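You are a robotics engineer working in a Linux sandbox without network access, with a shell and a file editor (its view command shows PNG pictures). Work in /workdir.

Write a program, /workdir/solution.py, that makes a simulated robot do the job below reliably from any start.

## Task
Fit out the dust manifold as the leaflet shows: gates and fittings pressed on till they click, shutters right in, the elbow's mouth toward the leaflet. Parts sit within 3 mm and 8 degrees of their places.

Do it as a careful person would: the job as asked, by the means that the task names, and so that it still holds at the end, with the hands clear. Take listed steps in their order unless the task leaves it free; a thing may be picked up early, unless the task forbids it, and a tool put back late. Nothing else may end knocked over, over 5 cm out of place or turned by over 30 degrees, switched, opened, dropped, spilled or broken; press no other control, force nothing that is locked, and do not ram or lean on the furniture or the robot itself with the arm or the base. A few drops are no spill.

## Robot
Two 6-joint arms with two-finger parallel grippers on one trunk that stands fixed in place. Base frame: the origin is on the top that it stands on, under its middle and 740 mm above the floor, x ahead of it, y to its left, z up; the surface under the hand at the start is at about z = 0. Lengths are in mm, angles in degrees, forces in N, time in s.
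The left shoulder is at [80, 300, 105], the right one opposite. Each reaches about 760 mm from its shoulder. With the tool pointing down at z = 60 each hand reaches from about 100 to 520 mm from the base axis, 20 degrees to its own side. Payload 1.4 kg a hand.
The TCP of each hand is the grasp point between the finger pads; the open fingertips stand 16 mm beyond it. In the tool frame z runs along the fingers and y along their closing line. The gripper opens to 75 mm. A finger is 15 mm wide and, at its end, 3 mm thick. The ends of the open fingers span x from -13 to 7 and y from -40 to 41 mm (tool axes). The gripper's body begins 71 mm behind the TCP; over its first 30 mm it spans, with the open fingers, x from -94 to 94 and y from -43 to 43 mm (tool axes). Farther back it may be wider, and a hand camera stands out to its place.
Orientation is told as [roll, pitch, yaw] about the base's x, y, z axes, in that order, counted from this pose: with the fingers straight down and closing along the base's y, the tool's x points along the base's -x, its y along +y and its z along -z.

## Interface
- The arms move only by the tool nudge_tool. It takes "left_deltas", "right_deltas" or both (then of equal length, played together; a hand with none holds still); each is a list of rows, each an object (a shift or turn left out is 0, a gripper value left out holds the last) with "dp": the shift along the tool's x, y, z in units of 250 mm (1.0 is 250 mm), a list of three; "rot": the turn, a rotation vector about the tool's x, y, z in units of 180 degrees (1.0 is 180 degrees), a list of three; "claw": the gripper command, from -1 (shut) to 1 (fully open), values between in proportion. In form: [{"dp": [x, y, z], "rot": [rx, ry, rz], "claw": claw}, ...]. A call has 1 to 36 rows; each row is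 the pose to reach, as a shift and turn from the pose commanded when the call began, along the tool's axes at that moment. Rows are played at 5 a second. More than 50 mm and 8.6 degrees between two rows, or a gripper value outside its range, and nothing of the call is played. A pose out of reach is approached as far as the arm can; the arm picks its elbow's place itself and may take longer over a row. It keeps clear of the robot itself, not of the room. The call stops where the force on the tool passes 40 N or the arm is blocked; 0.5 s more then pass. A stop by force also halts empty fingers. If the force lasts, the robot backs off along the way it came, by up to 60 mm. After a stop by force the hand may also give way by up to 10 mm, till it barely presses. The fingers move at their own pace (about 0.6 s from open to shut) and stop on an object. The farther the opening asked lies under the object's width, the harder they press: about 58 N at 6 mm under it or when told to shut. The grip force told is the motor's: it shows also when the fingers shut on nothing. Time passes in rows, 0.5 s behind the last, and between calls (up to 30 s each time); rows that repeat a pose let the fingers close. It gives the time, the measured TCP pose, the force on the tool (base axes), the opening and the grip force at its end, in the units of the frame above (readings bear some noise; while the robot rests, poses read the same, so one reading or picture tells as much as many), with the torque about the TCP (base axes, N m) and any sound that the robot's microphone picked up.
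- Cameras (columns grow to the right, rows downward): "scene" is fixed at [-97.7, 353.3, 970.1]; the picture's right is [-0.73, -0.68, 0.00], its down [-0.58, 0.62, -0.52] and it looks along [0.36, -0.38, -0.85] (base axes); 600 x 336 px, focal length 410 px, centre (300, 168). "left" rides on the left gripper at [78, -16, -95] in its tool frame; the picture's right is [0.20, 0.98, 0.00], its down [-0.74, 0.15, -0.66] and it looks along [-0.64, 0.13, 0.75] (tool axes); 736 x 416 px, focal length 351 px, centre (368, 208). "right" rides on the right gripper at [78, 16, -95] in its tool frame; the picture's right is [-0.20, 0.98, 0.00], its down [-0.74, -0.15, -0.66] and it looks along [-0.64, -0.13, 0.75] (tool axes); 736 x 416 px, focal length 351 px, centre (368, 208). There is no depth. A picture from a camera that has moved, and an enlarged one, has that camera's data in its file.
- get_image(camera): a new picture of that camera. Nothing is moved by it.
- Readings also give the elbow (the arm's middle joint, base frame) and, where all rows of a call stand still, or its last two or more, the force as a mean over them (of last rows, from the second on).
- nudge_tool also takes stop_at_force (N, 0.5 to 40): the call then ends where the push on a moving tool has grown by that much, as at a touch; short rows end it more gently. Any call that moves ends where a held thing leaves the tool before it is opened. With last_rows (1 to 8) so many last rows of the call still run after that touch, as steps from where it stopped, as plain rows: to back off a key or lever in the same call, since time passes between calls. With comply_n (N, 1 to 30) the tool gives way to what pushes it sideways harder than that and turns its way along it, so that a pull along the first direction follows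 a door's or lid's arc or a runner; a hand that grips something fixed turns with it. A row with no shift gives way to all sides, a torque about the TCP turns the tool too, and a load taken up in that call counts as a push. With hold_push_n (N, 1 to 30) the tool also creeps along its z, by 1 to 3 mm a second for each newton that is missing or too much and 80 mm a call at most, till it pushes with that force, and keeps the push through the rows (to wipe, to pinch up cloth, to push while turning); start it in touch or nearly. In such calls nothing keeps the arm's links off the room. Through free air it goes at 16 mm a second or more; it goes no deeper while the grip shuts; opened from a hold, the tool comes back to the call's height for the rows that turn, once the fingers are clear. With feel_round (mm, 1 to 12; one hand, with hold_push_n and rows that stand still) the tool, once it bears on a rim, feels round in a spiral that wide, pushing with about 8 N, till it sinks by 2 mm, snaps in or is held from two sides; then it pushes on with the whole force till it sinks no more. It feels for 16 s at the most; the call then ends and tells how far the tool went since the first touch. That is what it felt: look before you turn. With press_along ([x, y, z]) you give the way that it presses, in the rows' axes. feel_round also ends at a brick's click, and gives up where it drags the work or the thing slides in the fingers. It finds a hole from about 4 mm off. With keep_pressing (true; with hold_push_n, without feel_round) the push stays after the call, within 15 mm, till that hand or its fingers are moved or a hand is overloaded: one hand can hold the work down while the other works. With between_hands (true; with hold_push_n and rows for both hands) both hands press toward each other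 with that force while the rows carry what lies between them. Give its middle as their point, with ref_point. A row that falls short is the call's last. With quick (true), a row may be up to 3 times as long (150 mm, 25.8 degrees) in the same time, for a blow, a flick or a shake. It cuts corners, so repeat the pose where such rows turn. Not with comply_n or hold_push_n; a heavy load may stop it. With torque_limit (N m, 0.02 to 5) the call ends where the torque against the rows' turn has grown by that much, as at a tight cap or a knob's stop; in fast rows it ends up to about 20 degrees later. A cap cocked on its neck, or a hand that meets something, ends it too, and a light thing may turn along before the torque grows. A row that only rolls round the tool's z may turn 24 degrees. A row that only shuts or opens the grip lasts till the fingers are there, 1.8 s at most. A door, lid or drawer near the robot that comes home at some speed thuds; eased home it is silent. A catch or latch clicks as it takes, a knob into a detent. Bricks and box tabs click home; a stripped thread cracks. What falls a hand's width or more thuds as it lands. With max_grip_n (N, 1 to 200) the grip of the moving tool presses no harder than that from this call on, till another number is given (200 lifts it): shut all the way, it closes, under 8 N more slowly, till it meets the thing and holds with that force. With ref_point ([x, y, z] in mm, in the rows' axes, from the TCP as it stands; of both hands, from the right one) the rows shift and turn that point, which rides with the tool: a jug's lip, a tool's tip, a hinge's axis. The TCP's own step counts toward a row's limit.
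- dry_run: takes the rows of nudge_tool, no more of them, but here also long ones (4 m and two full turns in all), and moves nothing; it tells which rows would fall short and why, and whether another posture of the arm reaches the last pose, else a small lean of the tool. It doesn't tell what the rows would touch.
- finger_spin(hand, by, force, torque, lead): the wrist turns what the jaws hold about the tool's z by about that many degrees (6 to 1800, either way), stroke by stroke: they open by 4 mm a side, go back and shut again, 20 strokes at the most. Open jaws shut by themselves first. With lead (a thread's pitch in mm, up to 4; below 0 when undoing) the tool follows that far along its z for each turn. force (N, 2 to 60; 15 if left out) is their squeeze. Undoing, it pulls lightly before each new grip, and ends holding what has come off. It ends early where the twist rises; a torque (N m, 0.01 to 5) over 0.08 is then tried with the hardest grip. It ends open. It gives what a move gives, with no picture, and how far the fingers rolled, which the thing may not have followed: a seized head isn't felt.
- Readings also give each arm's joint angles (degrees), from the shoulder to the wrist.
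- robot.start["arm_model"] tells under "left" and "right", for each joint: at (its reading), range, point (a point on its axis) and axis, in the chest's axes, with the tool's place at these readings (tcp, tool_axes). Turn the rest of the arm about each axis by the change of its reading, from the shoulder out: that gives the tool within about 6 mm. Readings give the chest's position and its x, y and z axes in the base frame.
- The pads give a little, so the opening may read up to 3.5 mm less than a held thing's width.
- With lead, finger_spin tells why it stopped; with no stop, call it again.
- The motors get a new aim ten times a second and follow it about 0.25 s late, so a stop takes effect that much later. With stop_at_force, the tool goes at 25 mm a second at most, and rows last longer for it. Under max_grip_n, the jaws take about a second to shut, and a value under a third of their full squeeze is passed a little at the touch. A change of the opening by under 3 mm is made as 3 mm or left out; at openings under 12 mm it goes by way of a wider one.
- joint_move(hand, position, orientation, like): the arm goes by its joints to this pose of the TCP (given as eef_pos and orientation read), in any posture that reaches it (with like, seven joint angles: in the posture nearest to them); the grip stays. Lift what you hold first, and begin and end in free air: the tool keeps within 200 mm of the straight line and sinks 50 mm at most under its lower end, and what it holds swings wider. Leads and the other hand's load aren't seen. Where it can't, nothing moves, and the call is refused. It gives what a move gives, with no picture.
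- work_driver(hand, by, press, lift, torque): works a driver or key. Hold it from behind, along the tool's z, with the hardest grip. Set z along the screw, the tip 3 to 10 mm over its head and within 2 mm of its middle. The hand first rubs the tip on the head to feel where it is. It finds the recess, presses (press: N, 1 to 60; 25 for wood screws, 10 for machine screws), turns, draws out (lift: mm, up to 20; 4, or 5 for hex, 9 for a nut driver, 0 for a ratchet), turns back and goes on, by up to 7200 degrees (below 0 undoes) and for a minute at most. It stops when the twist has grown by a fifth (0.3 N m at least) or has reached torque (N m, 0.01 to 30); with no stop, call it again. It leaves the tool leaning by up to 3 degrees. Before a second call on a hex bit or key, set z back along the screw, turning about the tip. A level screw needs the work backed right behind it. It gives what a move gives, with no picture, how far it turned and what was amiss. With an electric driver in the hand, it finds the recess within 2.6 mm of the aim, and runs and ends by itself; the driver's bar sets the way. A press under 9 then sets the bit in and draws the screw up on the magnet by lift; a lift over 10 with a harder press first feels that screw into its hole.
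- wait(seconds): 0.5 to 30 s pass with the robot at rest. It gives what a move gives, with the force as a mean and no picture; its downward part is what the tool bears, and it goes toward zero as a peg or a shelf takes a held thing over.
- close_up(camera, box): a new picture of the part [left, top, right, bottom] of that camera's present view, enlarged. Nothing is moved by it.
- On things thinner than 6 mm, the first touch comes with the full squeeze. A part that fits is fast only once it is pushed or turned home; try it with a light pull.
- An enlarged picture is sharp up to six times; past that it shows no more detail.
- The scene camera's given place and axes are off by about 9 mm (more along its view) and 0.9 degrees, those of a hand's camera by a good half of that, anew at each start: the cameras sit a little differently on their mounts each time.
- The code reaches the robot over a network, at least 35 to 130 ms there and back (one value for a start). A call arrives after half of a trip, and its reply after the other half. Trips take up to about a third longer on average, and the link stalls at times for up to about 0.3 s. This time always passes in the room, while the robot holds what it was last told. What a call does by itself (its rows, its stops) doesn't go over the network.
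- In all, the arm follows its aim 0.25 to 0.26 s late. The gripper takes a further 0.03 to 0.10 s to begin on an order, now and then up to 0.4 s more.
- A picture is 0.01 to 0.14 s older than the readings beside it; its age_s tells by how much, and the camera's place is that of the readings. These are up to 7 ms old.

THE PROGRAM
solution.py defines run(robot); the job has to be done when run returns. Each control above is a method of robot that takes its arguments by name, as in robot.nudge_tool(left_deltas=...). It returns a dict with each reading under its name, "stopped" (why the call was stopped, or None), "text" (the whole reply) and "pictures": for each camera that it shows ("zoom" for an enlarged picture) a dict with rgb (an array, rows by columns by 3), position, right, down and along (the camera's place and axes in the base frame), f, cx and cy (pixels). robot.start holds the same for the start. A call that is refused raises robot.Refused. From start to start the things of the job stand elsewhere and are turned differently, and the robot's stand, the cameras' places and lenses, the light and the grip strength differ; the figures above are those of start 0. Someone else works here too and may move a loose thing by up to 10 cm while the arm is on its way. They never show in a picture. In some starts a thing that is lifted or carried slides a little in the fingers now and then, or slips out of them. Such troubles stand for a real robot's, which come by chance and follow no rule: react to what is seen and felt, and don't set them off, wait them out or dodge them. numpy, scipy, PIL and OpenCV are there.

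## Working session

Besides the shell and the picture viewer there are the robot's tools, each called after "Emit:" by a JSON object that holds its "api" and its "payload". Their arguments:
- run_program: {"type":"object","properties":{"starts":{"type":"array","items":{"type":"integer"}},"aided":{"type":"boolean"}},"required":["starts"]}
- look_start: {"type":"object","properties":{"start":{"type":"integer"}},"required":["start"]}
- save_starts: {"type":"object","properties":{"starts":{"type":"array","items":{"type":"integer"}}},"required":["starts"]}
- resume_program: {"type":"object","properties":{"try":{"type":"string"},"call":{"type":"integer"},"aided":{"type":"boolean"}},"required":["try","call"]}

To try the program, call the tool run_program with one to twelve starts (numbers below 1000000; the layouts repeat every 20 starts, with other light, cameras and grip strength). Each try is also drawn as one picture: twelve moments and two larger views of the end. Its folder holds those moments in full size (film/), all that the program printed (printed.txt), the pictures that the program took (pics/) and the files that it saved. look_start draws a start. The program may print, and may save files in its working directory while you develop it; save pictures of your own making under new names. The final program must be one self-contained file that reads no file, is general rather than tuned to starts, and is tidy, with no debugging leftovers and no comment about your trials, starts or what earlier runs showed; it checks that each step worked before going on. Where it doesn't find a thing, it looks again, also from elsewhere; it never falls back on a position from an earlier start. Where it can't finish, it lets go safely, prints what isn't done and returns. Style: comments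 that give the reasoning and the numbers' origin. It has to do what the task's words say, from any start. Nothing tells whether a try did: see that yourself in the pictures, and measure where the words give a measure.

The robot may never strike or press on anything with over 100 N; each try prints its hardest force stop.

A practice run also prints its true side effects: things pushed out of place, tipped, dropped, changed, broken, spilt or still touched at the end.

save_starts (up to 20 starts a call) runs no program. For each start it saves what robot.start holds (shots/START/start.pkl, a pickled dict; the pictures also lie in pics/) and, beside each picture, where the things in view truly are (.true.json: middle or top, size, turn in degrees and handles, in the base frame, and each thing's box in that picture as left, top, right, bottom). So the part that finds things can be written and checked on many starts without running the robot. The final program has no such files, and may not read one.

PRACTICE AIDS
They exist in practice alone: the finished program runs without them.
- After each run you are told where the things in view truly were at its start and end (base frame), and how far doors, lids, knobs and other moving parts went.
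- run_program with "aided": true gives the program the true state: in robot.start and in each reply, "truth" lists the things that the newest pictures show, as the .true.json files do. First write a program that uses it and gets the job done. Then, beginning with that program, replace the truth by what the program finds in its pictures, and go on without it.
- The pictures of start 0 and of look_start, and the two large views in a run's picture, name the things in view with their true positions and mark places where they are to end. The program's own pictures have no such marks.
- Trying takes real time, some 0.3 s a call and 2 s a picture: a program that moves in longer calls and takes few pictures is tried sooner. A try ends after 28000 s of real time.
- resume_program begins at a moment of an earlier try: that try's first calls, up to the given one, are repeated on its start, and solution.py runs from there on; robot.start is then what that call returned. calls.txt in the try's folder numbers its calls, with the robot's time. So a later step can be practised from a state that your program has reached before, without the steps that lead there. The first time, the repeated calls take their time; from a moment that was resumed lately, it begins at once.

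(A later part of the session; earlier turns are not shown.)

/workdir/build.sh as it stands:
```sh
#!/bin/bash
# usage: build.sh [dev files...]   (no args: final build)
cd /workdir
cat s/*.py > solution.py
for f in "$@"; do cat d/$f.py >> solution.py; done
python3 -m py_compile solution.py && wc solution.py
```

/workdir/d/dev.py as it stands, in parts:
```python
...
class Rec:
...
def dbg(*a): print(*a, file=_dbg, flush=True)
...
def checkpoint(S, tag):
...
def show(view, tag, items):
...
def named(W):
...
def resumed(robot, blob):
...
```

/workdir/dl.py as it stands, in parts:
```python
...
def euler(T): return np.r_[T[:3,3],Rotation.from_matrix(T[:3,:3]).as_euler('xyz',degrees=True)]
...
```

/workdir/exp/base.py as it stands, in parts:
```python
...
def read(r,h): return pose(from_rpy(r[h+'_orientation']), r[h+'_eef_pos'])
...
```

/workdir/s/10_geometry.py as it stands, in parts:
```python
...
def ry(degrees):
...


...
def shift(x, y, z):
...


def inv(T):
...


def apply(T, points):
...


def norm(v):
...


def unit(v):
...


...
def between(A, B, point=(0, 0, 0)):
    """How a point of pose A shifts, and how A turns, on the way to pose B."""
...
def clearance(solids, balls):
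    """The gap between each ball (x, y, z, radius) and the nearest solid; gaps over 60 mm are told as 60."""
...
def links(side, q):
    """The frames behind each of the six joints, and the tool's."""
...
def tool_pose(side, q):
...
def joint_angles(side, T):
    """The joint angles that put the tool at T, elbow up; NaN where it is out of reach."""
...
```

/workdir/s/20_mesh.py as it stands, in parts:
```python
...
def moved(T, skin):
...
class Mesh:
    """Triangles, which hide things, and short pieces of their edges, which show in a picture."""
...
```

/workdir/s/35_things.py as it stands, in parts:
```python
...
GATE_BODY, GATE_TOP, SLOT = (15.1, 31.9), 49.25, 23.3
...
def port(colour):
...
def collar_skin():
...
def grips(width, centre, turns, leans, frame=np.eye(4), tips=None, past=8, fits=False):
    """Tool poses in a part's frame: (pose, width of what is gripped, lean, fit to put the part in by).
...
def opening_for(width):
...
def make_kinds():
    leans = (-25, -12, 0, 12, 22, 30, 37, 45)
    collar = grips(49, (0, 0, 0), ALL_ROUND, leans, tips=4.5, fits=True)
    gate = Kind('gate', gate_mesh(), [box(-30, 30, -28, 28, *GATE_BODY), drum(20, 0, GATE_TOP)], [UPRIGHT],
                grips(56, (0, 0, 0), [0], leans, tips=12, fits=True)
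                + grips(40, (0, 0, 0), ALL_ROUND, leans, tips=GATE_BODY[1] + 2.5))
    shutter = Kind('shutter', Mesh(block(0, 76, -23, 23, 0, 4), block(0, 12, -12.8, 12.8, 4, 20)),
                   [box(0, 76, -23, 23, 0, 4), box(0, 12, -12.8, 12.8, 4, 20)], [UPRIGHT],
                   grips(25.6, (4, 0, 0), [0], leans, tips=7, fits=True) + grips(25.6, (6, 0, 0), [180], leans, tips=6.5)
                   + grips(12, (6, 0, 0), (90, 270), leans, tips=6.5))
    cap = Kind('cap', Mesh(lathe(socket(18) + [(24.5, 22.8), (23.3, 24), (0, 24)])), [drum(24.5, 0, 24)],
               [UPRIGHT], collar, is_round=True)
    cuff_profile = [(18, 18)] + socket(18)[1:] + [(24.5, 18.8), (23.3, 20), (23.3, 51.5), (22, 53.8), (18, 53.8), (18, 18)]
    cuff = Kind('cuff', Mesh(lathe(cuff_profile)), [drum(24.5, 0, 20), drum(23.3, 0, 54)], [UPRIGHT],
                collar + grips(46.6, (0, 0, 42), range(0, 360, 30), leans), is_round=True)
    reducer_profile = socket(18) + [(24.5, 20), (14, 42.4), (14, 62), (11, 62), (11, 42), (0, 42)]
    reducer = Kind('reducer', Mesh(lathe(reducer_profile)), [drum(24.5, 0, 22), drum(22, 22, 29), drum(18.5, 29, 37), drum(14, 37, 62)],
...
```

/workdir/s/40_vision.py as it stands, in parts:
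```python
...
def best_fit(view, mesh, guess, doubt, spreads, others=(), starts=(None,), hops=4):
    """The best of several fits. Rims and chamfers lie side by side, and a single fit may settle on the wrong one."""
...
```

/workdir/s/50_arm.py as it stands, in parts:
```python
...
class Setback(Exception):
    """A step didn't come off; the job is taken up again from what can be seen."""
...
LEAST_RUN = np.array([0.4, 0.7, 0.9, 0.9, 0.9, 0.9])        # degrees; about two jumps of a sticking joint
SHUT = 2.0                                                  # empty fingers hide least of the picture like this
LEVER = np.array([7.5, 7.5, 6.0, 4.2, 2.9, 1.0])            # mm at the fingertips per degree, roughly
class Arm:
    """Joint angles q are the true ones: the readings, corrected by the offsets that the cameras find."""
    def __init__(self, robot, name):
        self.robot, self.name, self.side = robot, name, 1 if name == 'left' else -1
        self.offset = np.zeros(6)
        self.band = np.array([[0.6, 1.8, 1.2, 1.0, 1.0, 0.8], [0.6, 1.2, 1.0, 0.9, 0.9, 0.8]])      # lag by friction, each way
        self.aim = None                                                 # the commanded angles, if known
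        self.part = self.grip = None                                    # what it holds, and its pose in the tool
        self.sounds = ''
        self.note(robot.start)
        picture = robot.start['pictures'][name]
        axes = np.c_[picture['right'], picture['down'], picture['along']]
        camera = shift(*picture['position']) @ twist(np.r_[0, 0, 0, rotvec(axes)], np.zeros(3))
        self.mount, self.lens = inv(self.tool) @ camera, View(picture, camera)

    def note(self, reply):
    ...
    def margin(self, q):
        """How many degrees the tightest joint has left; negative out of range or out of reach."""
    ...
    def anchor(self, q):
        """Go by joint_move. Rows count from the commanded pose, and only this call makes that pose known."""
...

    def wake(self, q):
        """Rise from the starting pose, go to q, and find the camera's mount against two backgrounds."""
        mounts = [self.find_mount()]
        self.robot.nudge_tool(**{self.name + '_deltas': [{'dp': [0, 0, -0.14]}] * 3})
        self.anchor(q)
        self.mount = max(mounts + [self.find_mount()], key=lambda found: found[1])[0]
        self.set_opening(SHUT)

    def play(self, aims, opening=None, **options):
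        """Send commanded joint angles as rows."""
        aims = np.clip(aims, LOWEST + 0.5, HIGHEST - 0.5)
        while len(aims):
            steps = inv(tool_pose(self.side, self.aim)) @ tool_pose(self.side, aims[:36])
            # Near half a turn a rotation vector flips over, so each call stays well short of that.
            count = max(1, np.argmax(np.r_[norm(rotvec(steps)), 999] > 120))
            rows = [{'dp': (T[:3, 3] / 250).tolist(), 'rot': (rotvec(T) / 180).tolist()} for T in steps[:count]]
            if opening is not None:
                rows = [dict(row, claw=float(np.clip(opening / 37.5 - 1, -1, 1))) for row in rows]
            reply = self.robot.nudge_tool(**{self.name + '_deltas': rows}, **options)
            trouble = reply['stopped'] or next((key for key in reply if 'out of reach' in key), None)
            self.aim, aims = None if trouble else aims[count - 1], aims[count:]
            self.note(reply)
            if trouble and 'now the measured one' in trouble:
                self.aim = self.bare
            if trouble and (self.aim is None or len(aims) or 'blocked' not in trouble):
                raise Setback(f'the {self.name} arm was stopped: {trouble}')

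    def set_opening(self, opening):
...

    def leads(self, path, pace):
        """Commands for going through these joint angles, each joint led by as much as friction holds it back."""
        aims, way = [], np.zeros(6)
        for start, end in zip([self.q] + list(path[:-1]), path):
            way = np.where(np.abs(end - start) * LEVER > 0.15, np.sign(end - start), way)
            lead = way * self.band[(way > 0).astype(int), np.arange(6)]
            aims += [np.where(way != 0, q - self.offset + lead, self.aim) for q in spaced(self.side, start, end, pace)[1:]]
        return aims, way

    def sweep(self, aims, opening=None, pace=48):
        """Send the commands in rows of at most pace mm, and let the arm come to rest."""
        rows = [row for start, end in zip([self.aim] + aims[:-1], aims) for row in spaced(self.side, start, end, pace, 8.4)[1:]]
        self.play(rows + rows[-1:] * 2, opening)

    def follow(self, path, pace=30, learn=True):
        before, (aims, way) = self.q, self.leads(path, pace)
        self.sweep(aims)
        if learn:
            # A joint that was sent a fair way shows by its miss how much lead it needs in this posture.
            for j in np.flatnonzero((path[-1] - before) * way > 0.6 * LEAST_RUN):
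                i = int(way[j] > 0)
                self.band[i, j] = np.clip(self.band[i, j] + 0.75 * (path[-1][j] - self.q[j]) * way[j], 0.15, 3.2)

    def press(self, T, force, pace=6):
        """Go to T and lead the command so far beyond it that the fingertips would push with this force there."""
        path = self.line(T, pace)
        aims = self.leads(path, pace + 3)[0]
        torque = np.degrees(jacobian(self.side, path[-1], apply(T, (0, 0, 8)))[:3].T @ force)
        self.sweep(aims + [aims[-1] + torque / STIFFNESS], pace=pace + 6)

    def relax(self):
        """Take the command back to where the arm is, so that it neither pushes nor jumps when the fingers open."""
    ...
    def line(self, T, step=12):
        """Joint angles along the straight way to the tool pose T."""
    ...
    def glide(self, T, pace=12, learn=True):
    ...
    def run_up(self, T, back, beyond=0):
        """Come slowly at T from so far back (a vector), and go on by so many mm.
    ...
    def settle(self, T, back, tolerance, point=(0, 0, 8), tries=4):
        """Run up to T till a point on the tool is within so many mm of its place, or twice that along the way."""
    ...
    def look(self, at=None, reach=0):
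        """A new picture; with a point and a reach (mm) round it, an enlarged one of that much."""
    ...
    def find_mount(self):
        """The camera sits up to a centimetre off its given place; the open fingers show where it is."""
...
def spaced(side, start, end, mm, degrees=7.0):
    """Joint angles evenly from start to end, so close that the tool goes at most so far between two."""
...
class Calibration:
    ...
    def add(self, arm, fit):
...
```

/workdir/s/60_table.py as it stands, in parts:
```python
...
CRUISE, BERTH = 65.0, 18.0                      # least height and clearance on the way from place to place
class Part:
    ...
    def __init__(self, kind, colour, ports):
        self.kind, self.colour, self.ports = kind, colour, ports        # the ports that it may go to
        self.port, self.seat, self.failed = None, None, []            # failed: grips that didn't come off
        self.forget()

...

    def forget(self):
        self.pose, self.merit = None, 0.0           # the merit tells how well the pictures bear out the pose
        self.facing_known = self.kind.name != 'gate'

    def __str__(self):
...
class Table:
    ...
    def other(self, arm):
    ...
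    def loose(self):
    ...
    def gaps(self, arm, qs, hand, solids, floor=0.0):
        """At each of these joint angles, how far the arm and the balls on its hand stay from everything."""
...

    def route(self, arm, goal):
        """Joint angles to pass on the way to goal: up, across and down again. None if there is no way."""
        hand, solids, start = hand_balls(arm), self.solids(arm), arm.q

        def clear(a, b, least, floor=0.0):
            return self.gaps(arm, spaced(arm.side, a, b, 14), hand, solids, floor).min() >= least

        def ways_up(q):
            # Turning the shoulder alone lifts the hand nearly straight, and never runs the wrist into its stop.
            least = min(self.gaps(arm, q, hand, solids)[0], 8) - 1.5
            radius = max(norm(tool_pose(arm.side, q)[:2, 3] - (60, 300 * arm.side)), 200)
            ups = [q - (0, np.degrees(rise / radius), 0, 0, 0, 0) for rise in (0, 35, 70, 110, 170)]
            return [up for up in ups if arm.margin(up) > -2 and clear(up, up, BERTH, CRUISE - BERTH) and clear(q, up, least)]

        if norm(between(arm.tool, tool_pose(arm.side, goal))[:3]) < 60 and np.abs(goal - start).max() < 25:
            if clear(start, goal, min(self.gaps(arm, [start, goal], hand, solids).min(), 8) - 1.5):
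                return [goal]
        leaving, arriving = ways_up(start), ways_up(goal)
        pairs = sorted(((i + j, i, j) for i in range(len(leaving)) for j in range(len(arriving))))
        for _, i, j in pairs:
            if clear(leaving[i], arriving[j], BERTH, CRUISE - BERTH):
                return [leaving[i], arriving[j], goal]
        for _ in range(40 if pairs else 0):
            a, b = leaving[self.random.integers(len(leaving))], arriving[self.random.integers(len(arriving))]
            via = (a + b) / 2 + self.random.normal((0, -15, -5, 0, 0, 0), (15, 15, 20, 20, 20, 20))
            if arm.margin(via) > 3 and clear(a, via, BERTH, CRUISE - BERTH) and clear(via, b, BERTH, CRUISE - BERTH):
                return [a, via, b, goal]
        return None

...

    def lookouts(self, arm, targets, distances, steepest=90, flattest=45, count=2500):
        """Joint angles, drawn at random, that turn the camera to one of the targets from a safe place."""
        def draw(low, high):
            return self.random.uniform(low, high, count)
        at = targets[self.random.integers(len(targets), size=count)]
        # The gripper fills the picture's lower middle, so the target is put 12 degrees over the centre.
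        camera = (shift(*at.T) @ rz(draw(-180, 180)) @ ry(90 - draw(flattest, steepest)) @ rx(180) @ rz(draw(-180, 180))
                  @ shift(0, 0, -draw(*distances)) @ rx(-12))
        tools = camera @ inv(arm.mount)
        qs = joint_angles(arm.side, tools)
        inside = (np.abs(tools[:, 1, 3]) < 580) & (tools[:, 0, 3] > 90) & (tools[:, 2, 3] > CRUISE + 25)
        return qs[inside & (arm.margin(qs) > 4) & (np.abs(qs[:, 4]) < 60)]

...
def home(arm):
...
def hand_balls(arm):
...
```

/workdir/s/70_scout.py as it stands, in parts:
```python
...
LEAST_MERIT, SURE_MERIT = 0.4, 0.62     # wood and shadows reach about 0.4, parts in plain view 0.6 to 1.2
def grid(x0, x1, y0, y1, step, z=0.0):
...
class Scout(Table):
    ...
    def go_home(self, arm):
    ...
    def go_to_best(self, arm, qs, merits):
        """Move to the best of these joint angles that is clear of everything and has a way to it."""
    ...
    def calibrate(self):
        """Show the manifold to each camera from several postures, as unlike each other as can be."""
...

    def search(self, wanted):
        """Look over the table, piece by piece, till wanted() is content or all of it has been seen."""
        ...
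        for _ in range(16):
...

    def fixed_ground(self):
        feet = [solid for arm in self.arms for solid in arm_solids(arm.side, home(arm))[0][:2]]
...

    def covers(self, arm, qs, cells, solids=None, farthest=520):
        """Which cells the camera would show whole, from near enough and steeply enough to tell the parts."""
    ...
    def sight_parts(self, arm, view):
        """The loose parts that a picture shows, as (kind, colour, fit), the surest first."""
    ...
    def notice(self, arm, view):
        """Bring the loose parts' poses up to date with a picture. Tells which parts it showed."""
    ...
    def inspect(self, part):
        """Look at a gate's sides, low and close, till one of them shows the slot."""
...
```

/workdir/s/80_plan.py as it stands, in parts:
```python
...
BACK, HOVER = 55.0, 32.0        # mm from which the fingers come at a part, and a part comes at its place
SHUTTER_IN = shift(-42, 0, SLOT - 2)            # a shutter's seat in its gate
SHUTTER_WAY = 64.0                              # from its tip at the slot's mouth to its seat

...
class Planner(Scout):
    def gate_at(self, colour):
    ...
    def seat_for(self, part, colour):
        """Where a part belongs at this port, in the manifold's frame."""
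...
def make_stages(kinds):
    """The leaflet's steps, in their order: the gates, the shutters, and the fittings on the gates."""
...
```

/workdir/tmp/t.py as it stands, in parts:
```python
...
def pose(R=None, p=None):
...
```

View /workdir/tmp/m.png

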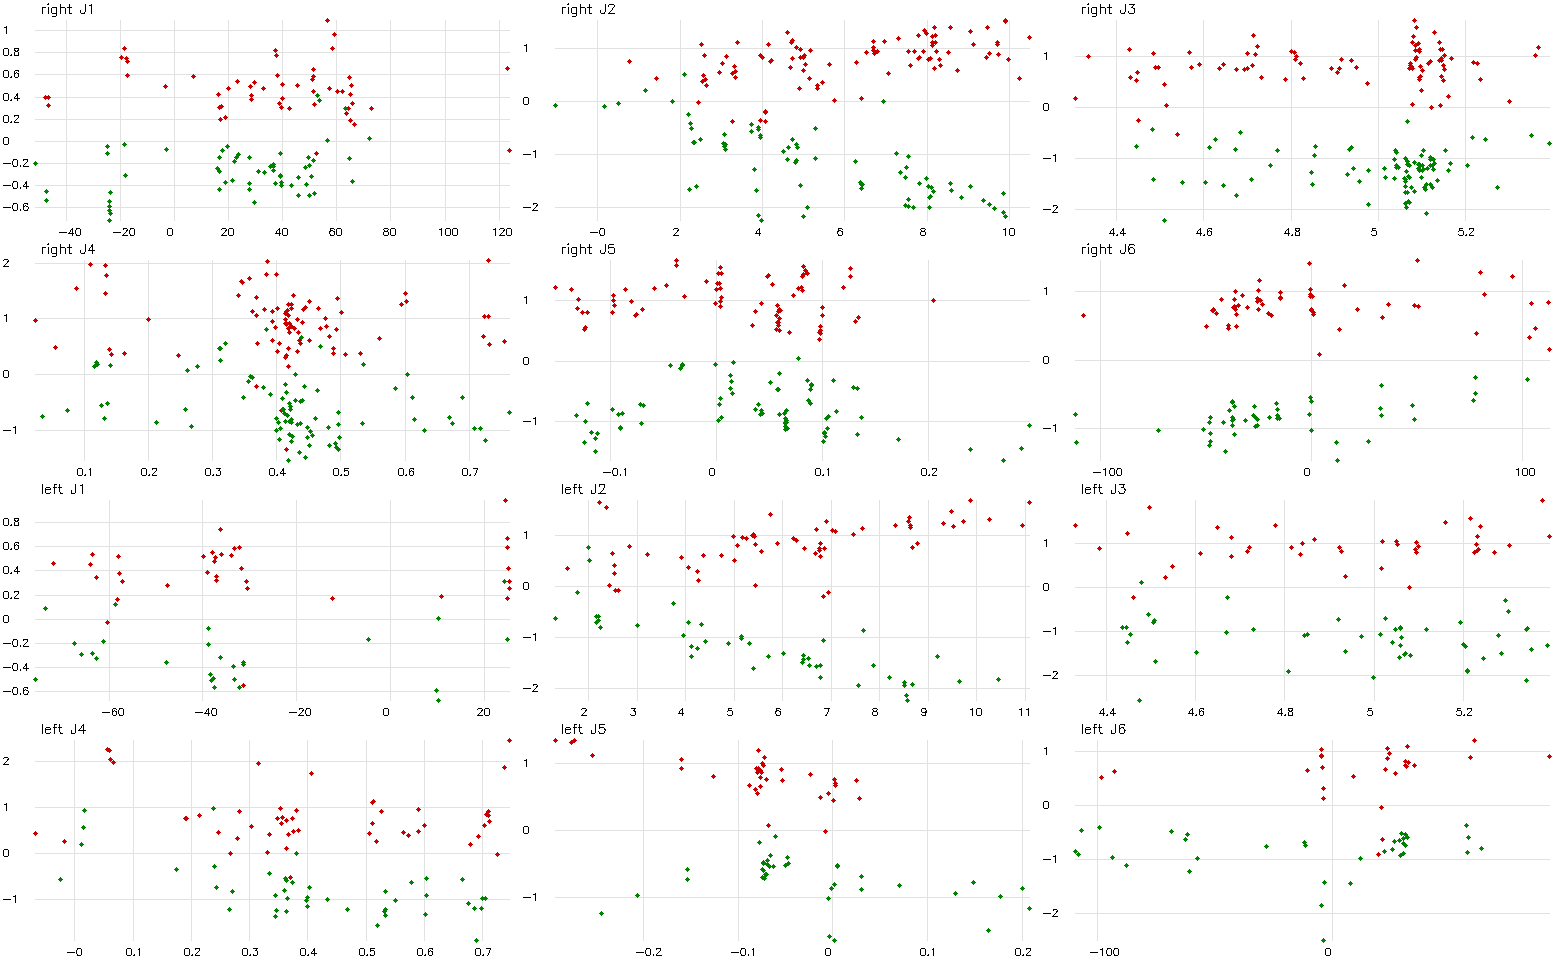

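```bash
cd /workdir; export OMP_NUM_THREADS=1 OPENBLAS_NUM_THREADS=1; cat > ed.py <<'E'
def sub(p,old,new,n=1):
    p='/workdir/'+p;s=open(p).read();assert s.count(old)>=1,(p,old);open(p,'w').write(s.replace(old,new) if n==0 else s.replace(old,new,n))
def cut(p,start,end,new):
    p='/workdir/'+p;s=open(p).read();a=s.index(start);b=s.index(end,a) if end else len(s);open(p,'w').write(s[:a]+new+s[b:])
E
python3 - <<'E'
from ed import *
p='s/50_arm.py'
cut(p,"        self.band = ","        self.aim = None ","""        self.friction = np.array([0.45, 1.45, 1.1, 0.9, 0.85, 0.8])     # degrees by which a moving joint lags
        self.sag = np.array([0, -0.3, -0.1, 0, 0, 0])                   # and by which it hangs off its command
""")
sub(p,"        self.sounds = ''\n","        self.way_out = None                                             # a shift that frees it from a seat\n        self.sounds = ''\n")
cut(p,"    def leads(self","    def sweep(self",'''    def leads(self, path, pace):
        """Commands for going through these joint angles, each joint led by as much as friction holds it back."""
        aims, way = [], np.zeros(6)
        for start, end in zip([self.q] + list(path[:-1]), path):
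            way = np.where(np.abs(end - start) * LEVER > 0.15, np.sign(end - start), way)
            # The shoulder's friction grows with its load, that is with the reach.
            reach = norm(links(self.side, end)[3][:2, 3] - (60, 300 * self.side))
            lead = self.sag + way * self.friction * (1, reach / 400, 1, 1, 1, 1) - self.offset
            aims += [np.where(way != 0, q + lead, self.aim) for q in spaced(self.side, start, end, pace, pace / 4.3)[1:]]
        return aims, way

''')
cut(p,"    def follow(self","    def press(self",'''    def follow(self, path, pace=30, learn=True):
        before, (aims, way) = self.q, self.leads(path, pace)
        self.sweep(aims)
        if learn:
            # A joint that was sent a fair way shows by its miss how much lead it needs in this posture.
            miss = np.clip(path[-1] - self.q, -1, 1) * ((path[-1] - before) * way > 0.6 * LEAST_RUN)
            self.sag = np.clip(self.sag + 0.55 * miss, -1.5, 1.5)
            self.friction = np.clip(self.friction + 0.22 * miss * way, 0.2, 2.6)

''')
sub(p,"    def sweep(self, aims, opening=None, pace=48):","    def sweep(self, aims, pace=48):")
sub(p,"self.play(rows + rows[-1:] * 2, opening)","self.play(rows + rows[-1:] * 2)")
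cut(p,"    def wake(self","    def play(self",'''    def regain(self, step):
        """With the commanded pose unknown, shift the hand by this vector into free air, and anchor it there."""
        count = int(norm(step) / 25) + 1
        rows = [{'dp': (step @ self.tool[:3, :3] / 250 * k / count).tolist()} for k in range(1, count + 1)]
        self.note(self.robot.nudge_tool(**{self.name + '_deltas': rows}))
        self.anchor(self.q)

    def wake(self, q):
        """Rise from the starting pose, go to q, and find the camera's mount against two backgrounds."""
        mounts = [self.find_mount()]
        self.robot.nudge_tool(**{self.name + '_deltas': [{'dp': [0, 0, -0.14]}] * 3})
        self.anchor(q)
        self.mount = max(mounts + [self.find_mount()], key=lambda found: found[1])[0]
        self.set_opening(SHUT)

''')
p='s/60_table.py'
cut(p,"    def route(self","    def lookouts(self",'''    def route(self, arm, goal, berth):
        """Joint angles to pass on the way to goal: up, across and down again. None if there is no way."""
        hand, solids, start = hand_balls(arm), self.solids(arm), arm.q

        def clear(a, b, least=berth, floor=CRUISE - BERTH):
            return self.gaps(arm, spaced(arm.side, a, b, 14), hand, solids, floor).min() >= least

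        def ways_up(q):
            # Turning the shoulder alone lifts the hand nearly straight, and never runs the wrist into its stop.
            least = min(self.gaps(arm, q, hand, solids)[0], 8) - 1.5
            radius = max(norm(tool_pose(arm.side, q)[:2, 3] - (60, 300 * arm.side)), 200)
            ups = [q - (0, np.degrees(rise / radius), 0, 0, 0, 0) for rise in (0, 35, 70, 110, 170)]
            others = [q + self.random.normal((0, -6, -10, 0, 0, 0), (6, 8, 10, 12, 8, 8)) for _ in range(30)]
            usable = (up for up in ups + others if arm.margin(up) > -2 and clear(up, up) and clear(q, up, least, 0))
            return list(itertools.islice(usable, 4))

        if norm(between(arm.tool, tool_pose(arm.side, goal))[:3]) < 60 and np.abs(goal - start).max() < 25:
            if clear(start, goal, min(self.gaps(arm, [start, goal], hand, solids).min(), 8) - 1.5, 0):
                return [goal]
        leaving, arriving = ways_up(start), ways_up(goal)
        pairs = sorted(((i + j, i, j) for i in range(len(leaving)) for j in range(len(arriving))))
        for _, i, j in pairs:
            if clear(leaving[i], arriving[j]):
                return [leaving[i], arriving[j], goal]
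        for _ in range(40 if pairs else 0):
            a, b = leaving[self.random.integers(len(leaving))], arriving[self.random.integers(len(arriving))]
            via = (a + b) / 2 + self.random.normal((0, -15, -5, 0, 0, 0), (15, 15, 20, 20, 20, 20))
            if arm.margin(via) > 3 and clear(a, via) and clear(via, b):
                return [a, via, b, goal]
        return None

    def go(self, arm, goal):
        """Move there if there is a way; the narrower, the slower. The arm halts at bends, for its lag would cut them."""
        for berth in (BERTH, BERTH / 2):
            route = self.route(arm, goal, berth)
            for q in route or []:
                if norm((q - arm.q) * LEVER) > 4:
                    arm.follow([q], 30 * berth / BERTH, learn=False)
            if route:
                return True
        return False

''')
sub(p,"""        self.port, self.seat, self.failed = None, None, []            # failed: grips that didn't come off
        self.forget()""","""        self.port = self.seat = self.pose = self.last_place = None
        self.failed = []                                                # grips that didn't come off
        self.forget()""")
sub(p,"""    def forget(self):
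""","""    def forget(self):
        if self.pose is not None:
            self.last_place = apply(self.pose, self.kind.mesh.middle)
""")
p='s/70_scout.py'
cut(p,"    def search(self","    def fixed_ground",'''    def search(self, parts):
        """Look over the table for these parts, first where they were last, till they are found or all has been seen."""
        cells = apply(self.manifold, grid(-480, 240, -480, 560, 40, 15.0))
        cells = cells[clearance(self.fixed_ground(), np.c_[cells, np.zeros(len(cells))]) > 20]
        worth = np.ones(len(cells))
        for part in parts:
            if part.last_place is not None:
                worth += 40 * np.exp(-(norm((cells - part.last_place)[:, :2]) / 110) ** 2)
        for _ in range(16):
            if all(part.merit > SURE_MERIT for part in parts) or worth.sum() < 4:
                break
            offers = []
            for arm in self.arms:
                qs = self.lookouts(arm, cells[self.random.choice(len(cells), 300, p=worth / worth.sum())], (280, 430), flattest=55)
                qs = qs[np.argsort(-(self.covers(arm, qs, cells) @ worth))[:60]]
                merits = self.covers(arm, qs, cells, self.solids(arm, self.loose(), parked=True)) @ worth
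                offers.append((merits.max(initial=0) * (1 if norm(arm.q - home(arm)) < 10 else 1.5), arm, qs, merits))
            _, arm, qs, merits = max(offers, key=lambda offer: offer[0])
            if self.go_to_best(arm, qs, merits):
                self.notice(arm, arm.look())
                shown = self.covers(arm, arm.q[None], cells, self.solids(arm, self.loose()))[0]
                worth[shown] = np.maximum(worth[shown] / 5 - 1, 0)

''')
sub('s/80_plan.py',"SHUTTER_IN = shift(-42, 0, SLOT - 2)            # a shutter's seat in its gate\nSHUTTER_WAY = 64.0 ","SHUTTER_IN = shift(-49.5, 0, SLOT - 2)          # a shutter's seat in its gate, as the leaflet's top view has it\nSHUTTER_WAY = 56.5 ")
sub('s/35_things.py','grips(25.6, (4, 0, 0), [0], leans, tips=7, fits=True)','grips(25.6, (6, 0, 0), [0], leans, tips=7, fits=True)')
E
cat > s/85_work.py <<'E'
# ---------------------------------------------------------------------------------------------
# Taking parts, putting them down, and fitting them.

FINE = (2.4, 1.6, 1.1, 0.8, 0.55, 0.4)          # spreads (mm) for a fit whose guess is good
POOR, GOOD = 0.33, 0.5                          # outlines: a fit that has missed its thing stays under 0.3
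PUSHES = (12, 19, 25, 31, 36, 41)               # N; a push fit takes up to 25, and the joints' friction some 10 more
UP = np.array([0, 0, 1.0])


def close_fit(view, mesh, guess, doubt, others=(), changes=()):
    """A fit from a good guess. Where that comes out weak, it is tried again from each of these changes to the guess."""
    fit = best_fit(view, mesh, guess, doubt, FINE, others)
    for change in changes:
        if fit.outline < GOOD:
            fit = max(fit, best_fit(view, mesh, change @ guess, doubt, FINE, others, hops=1), key=lambda f: f.outline + f.score)
    return fit


class Worker(Planner):
    def __init__(self, arms, parts):
        super().__init__(arms, parts)
        self.collar = Mesh(collar_skin())

    def reach(self, arm, tool):
        q = joint_angles(arm.side, tool)
        if arm.margin(q) < 0 or not self.go(arm, q):
            raise Setback(f'the {arm.name} arm finds no way')

    def refind(self, arm, part, doubt):
        """Fit a loose part anew from close by. The arm may be a centimetre off there, and the part may have been moved."""
        view, mesh = arm.look(), part.kind.mesh
        steps = [between(part.pose, fit.pose, mesh.middle)[:3] for _, colour, fit in self.sight_parts(arm, view) if colour == part.colour]
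        guesses = [part.pose] + [shift(*step) @ part.pose for step in steps if norm(step) < 25]
        fits = [best_fit(view, mesh, guess, (doubt, doubt, doubt, 1.5, 1.5, doubt), (doubt / 2,) + FINE) for guess in guesses]
        fit = max(fits, key=lambda f: f.outline + f.score)
        dbg(f'[{view.n}] refind {part}', between(part.pose, fit.pose, part.kind.mesh.middle), f'{fit.outline:.2f} {fit.score:.2f} {fit.count}', len(fits))
        show(view, 'refind', [(part.kind.mesh, fit.pose)])
        if fit.outline < POOR:
            part.forget()
            self.notice(arm, view)
            raise Setback(f'the {part} is not where it was')
        part.pose = fit.pose

    def pick(self, move):
        arm, part = move.arm, move.part
        self.go_home(self.other(arm))
        arm.set_opening(opening_for(move.width))
        self.reach(arm, part.pose @ move.grip @ shift(0, 0, -BACK))
        self.refind(arm, part, 8)
        arm.way_out = -BACK * arm.tool[:3, 2]
        arm.glide(part.pose @ move.grip @ shift(0, 0, -14), pace=5)
        self.refind(arm, part, 3)
        tool = part.pose @ move.grip
        arm.settle(tool, -12 * tool[:3, 2], 1.8, tries=3)
        arm.part, arm.grip, arm.way_out = part, inv(arm.tool) @ part.pose, HOVER * UP
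        arm.set_opening(0)
        dbg('  width', arm.opening, move.width, 'grip off', between(arm.grip, inv(move.grip), part.kind.mesh.middle))
        if not -5 < arm.opening - move.width < 3:
            self.let_go(arm, move.width)
            part.forget()
            raise Setback(f'the fingers missed the {part}')
        arm.grip = shift(0, -apply(arm.grip, apply(move.grip, (0, 0, 8)))[1], 0) @ arm.grip
        arm.glide(shift(0, 0, HOVER) @ arm.tool, learn=False)
        arm.way_out = None
        self.measure_grip(arm)

    def measure_grip(self, arm, view=None, others=()):
        """Find the held part's pose in the hand. It may have slid between the pads, or turned about their line."""
        mesh, guess, pads = arm.part.kind.mesh, arm.tool @ arm.grip, arm.tool @ shift(0, 0, 8)
        view = view or arm.look(apply(guess, mesh.middle), 60)
        slides = [pads @ shift(x, 0, z) @ ry(a) @ inv(pads) for z in (0, 7, 14) for a in (0, 14, -14, 28, -28) for x in (0, 7, -7)]
        fit = close_fit(view, mesh, guess, (2.5,) * 6, others, slides)
        dbg(f'[{view.n}] in hand', between(guess, fit.pose, mesh.middle), f'{fit.outline:.2f} {fit.score:.2f} {fit.count}')
        show(view, 'hand', [(mesh, fit.pose)] + list(others))
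        if fit.outline < POOR:
            raise Setback(f'the {arm.part} cannot be made out in the hand')
        arm.grip = inv(arm.tool) @ fit.pose

    def let_go(self, arm, width):
        arm.relax()
        arm.set_opening(opening_for(width))
        arm.part, arm.way_out = None, -BACK * arm.tool[:3, 2]
        arm.glide(arm.tool @ shift(0, 0, -BACK), learn=False)
        arm.way_out = None

    def put_down(self, arm, release, target):
        """Lower the held part by feel till the table takes it, for the table's height is known only to a centimetre."""
        part, tool = arm.part, release @ inv(arm.grip)
        arm.glide(shift(0, 0, 14) @ tool, pace=5)
        for height in (4, -3, -9, -15, -21):
            arm.glide(shift(0, 0, height) @ tool, pace=3, learn=False)
            if arm.tool[2, 3] - tool[2, 3] > height + 4.5:
                break
        dbg('  put down', height, between(tool, arm.tool), 'lag', arm.lag, arm.force)
        part.pose = shift(*(arm.tool - tool)[:3, 3]) @ target
        self.let_go(arm, arm.opening)
        self.refind(arm, part, 8)

    def set_aside(self, move):
        self.reach(move.arm, shift(0, 0, HOVER) @ move.release @ inv(move.arm.grip))
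        self.measure_grip(move.arm)
        self.put_down(move.arm, move.release, move.target)

    def sight_joint(self, move, seat, spot):
        """Measure the held part and its seat in one picture of a spot in the seat's frame. Gives the seat's pose."""
        arm, part, gate = move.arm, move.part, self.gate_at(move.port)
        mesh, host = (self.collar, port(move.port)) if part is gate else (gate.kind.mesh, gate.seat)
        inside = inv(self.manifold @ host) @ move.target
        view, host = arm.look(apply(seat, spot), 60), seat @ inv(inside)
        self.measure_grip(arm, view, [(mesh, host)])
        fit = close_fit(view, mesh, host, (3, 3, 3, 0.3, 0.3, 1), [(part.kind.mesh, arm.tool @ arm.grip)],
                        shift(*(6 * np.r_[np.eye(3), -np.eye(3)]).T))
        dbg(f'[{view.n}] host', between(host, fit.pose), f'{fit.outline:.2f} {fit.score:.2f} {fit.count}')
        show(view, 'joint', [(mesh, fit.pose), (part.kind.mesh, arm.tool @ arm.grip)])
        if fit.outline < POOR:
            raise Setback(f'the seat of the {part} cannot be made out')
        dbg('   part from seat', euler(inv(fit.pose @ inside) @ arm.tool @ arm.grip))
        return fit.pose @ inside

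    def lead_in(self, move, out, depth, tip):
        """Start the held part into its seat. In the part's frame, it comes from the side out, and its tip goes in by depth."""
        arm, seat, spot = move.arm, move.target, np.add(tip, (depth + 8) * out)

        def tool(short):
            return seat @ shift(*(short * out)) @ inv(arm.grip)

        def off():
            return apply(inv(seat) @ arm.tool @ arm.grip, tip) - tip

        self.reach(arm, tool(depth + 20))
        seat = self.sight_joint(move, seat, spot)
        arm.glide(tool(depth + 10), pace=3)
        for _ in range(7):
            back = 12 * seat[:3, :3] @ out
            arm.settle(tool(depth + 4.5), back, 0.9, apply(arm.grip, tip))
            seat = self.sight_joint(move, seat, spot)
            if norm(np.cross(off(), out)) < 1.6:
                arm.way_out = (depth + 12) * unit(back)
                arm.run_up(tool(depth), back, beyond=14)
                dbg('  entered', off(), 'F', arm.force, 'lag', arm.lag)
                if off() @ out < depth - 5:
                    return seat
        raise Setback(f'the {move.part} does not go into its seat')

    def press_on(self, move):
        arm, part = move.arm, move.part
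        depth = GATE_BODY[0] if part.kind.name == 'gate' else GATE_TOP - GATE_BODY[1]
        seat = self.lead_in(move, UP, depth, (0, 0, 0))
        arm.sounds = ''
        for force in PUSHES:
            arm.press(seat @ inv(arm.grip), -force * UP)
            dbg('  pressed', force, euler(inv(seat) @ arm.tool @ arm.grip), 'F', arm.force, 'lag', arm.lag, arm.sounds)
            if 'snap' in arm.sounds:
                return seat
        raise Setback(f'the {part} did not click')

    def slide_in(self, move):
        arm = move.arm
        seat = self.lead_in(move, np.array([-1.0, 0, 0]), SHUTTER_WAY, (76, 0, 2))
        for force in (2, 5, 8, 11):
            arm.press(seat @ inv(arm.grip), force * seat[:3, 0])
            dbg('  pushed', force, euler(inv(seat) @ arm.tool @ arm.grip), 'F', arm.force, 'lag', arm.lag, arm.sounds)
            seat = self.sight_joint(move, seat, (15, 0, 10))
            if force > 2 and apply(inv(seat) @ arm.tool @ arm.grip, (0, 0, 0))[0] > -1.5:
                return seat
        raise Setback('a shutter does not go right in')

    def carry_out(self, move):
        arm, part = move.arm, move.part
        dbg(f'== {move.part} {move.arm.name} lean {move.part.kind.lean[move.choice % len(move.part.kind.grip)]} width {move.width} to', move.port, euler(move.target))
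        self.pick(move)
        if move.port is None:
            return self.set_aside(move)
        seat = self.slide_in(move) if part.kind.name == 'shutter' else self.press_on(move)
        part.port, part.seat = move.port, self.seat_for(part, move.port)
        self.let_go(arm, move.width)
        view = arm.look(apply(seat, (0, 0, 15)), 60)
        show(view, 'done', [(part.kind.mesh, seat)])

    def recover(self, arm):
        """Get an arm free and empty, wherever a setback left it."""
        step = np.zeros(3) if arm.way_out is None else arm.way_out
        if arm.aim is None:
            arm.regain(step + 25 * UP * (arm.way_out is None))
        elif arm.way_out is not None:
            arm.relax()
            arm.glide(shift(*step) @ arm.tool, pace=6, learn=False)
        arm.way_out, part = None, arm.part
        if part is not None and arm.opening < 6:
            part.pose, arm.part = arm.tool @ arm.grip, None
            part.forget()
        elif part is not None:
            self.reach(arm, shift(0, 0, HOVER) @ part.pose @ inv(arm.grip))
            self.put_down(arm, part.pose, part.pose)


E
cat > s/90_run.py <<'E'
# ---------------------------------------------------------------------------------------------
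# The job.

MOST_STEPS = 70         # it takes some 25 grips and looks; the rest is room for setbacks


def advance(worker, todo):
    """Take one step toward fitting these parts: find what is missing, or make the cheapest move."""
    missing = [part for part in worker.loose() if part.pose is None]
    if missing:
        worker.search(missing)
    known = [part for part in todo if part.pose is not None]
    for part in known:
        if not part.facing_known:
            worker.inspect(part)
    move = min(filter(None, map(worker.plan, known)), key=lambda move: move.cost, default=None)
    if move is None:
        for part in known:
            part.forget()
        raise Setback('no way is found to take the ' + ' or the '.join(map(str, todo)))
    try:
        worker.carry_out(move)
    except Setback:
        move.part.failed.append(move.choice)
        raise


def work(worker, stages):
    for _ in range(MOST_STEPS):
        try:
            for arm in worker.arms:
                worker.recover(arm)
            todo = next((todo for stage in stages if (todo := [part for part in stage if not part.fitted])), None)
            if todo is None:
                return
            checkpoint(worker, 'step')
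            advance(worker, todo)
        except Setback as setback:
            print(f'[{worker.arms[0].robot.n}] Setback: {setback}.')
            dbg('SETBACK', setback)


E
cat > d/full.py <<'E'
def run(robot):
    global _robot
    _robot = robot = Rec(robot); t0 = _time.time()
    if 'BLOB' in globals():
        W, stages = resumed(robot, BLOB); named(W)
    else:
        arms = [Arm(robot, n) for n in ('left', 'right')]
        for a in arms: a.wake(home(a))
        stages = make_stages(make_kinds())
        W = Worker(arms, sum(stages, [])); named(W)
        W.calibrate(); robot.note('search')
    global MOST_STEPS
    MOST_STEPS = globals().get('MOVES', 36)
    work(W, stages)
    for a in W.arms: W.go_home(a)
    print('done', [str(p) for p in W.parts if not p.fitted], robot.n, robot.t, round(_time.time() - t0), round(_time.process_time()))
E
./build.sh dev full
```

```text
  1887  12859 100028 solution.py
```

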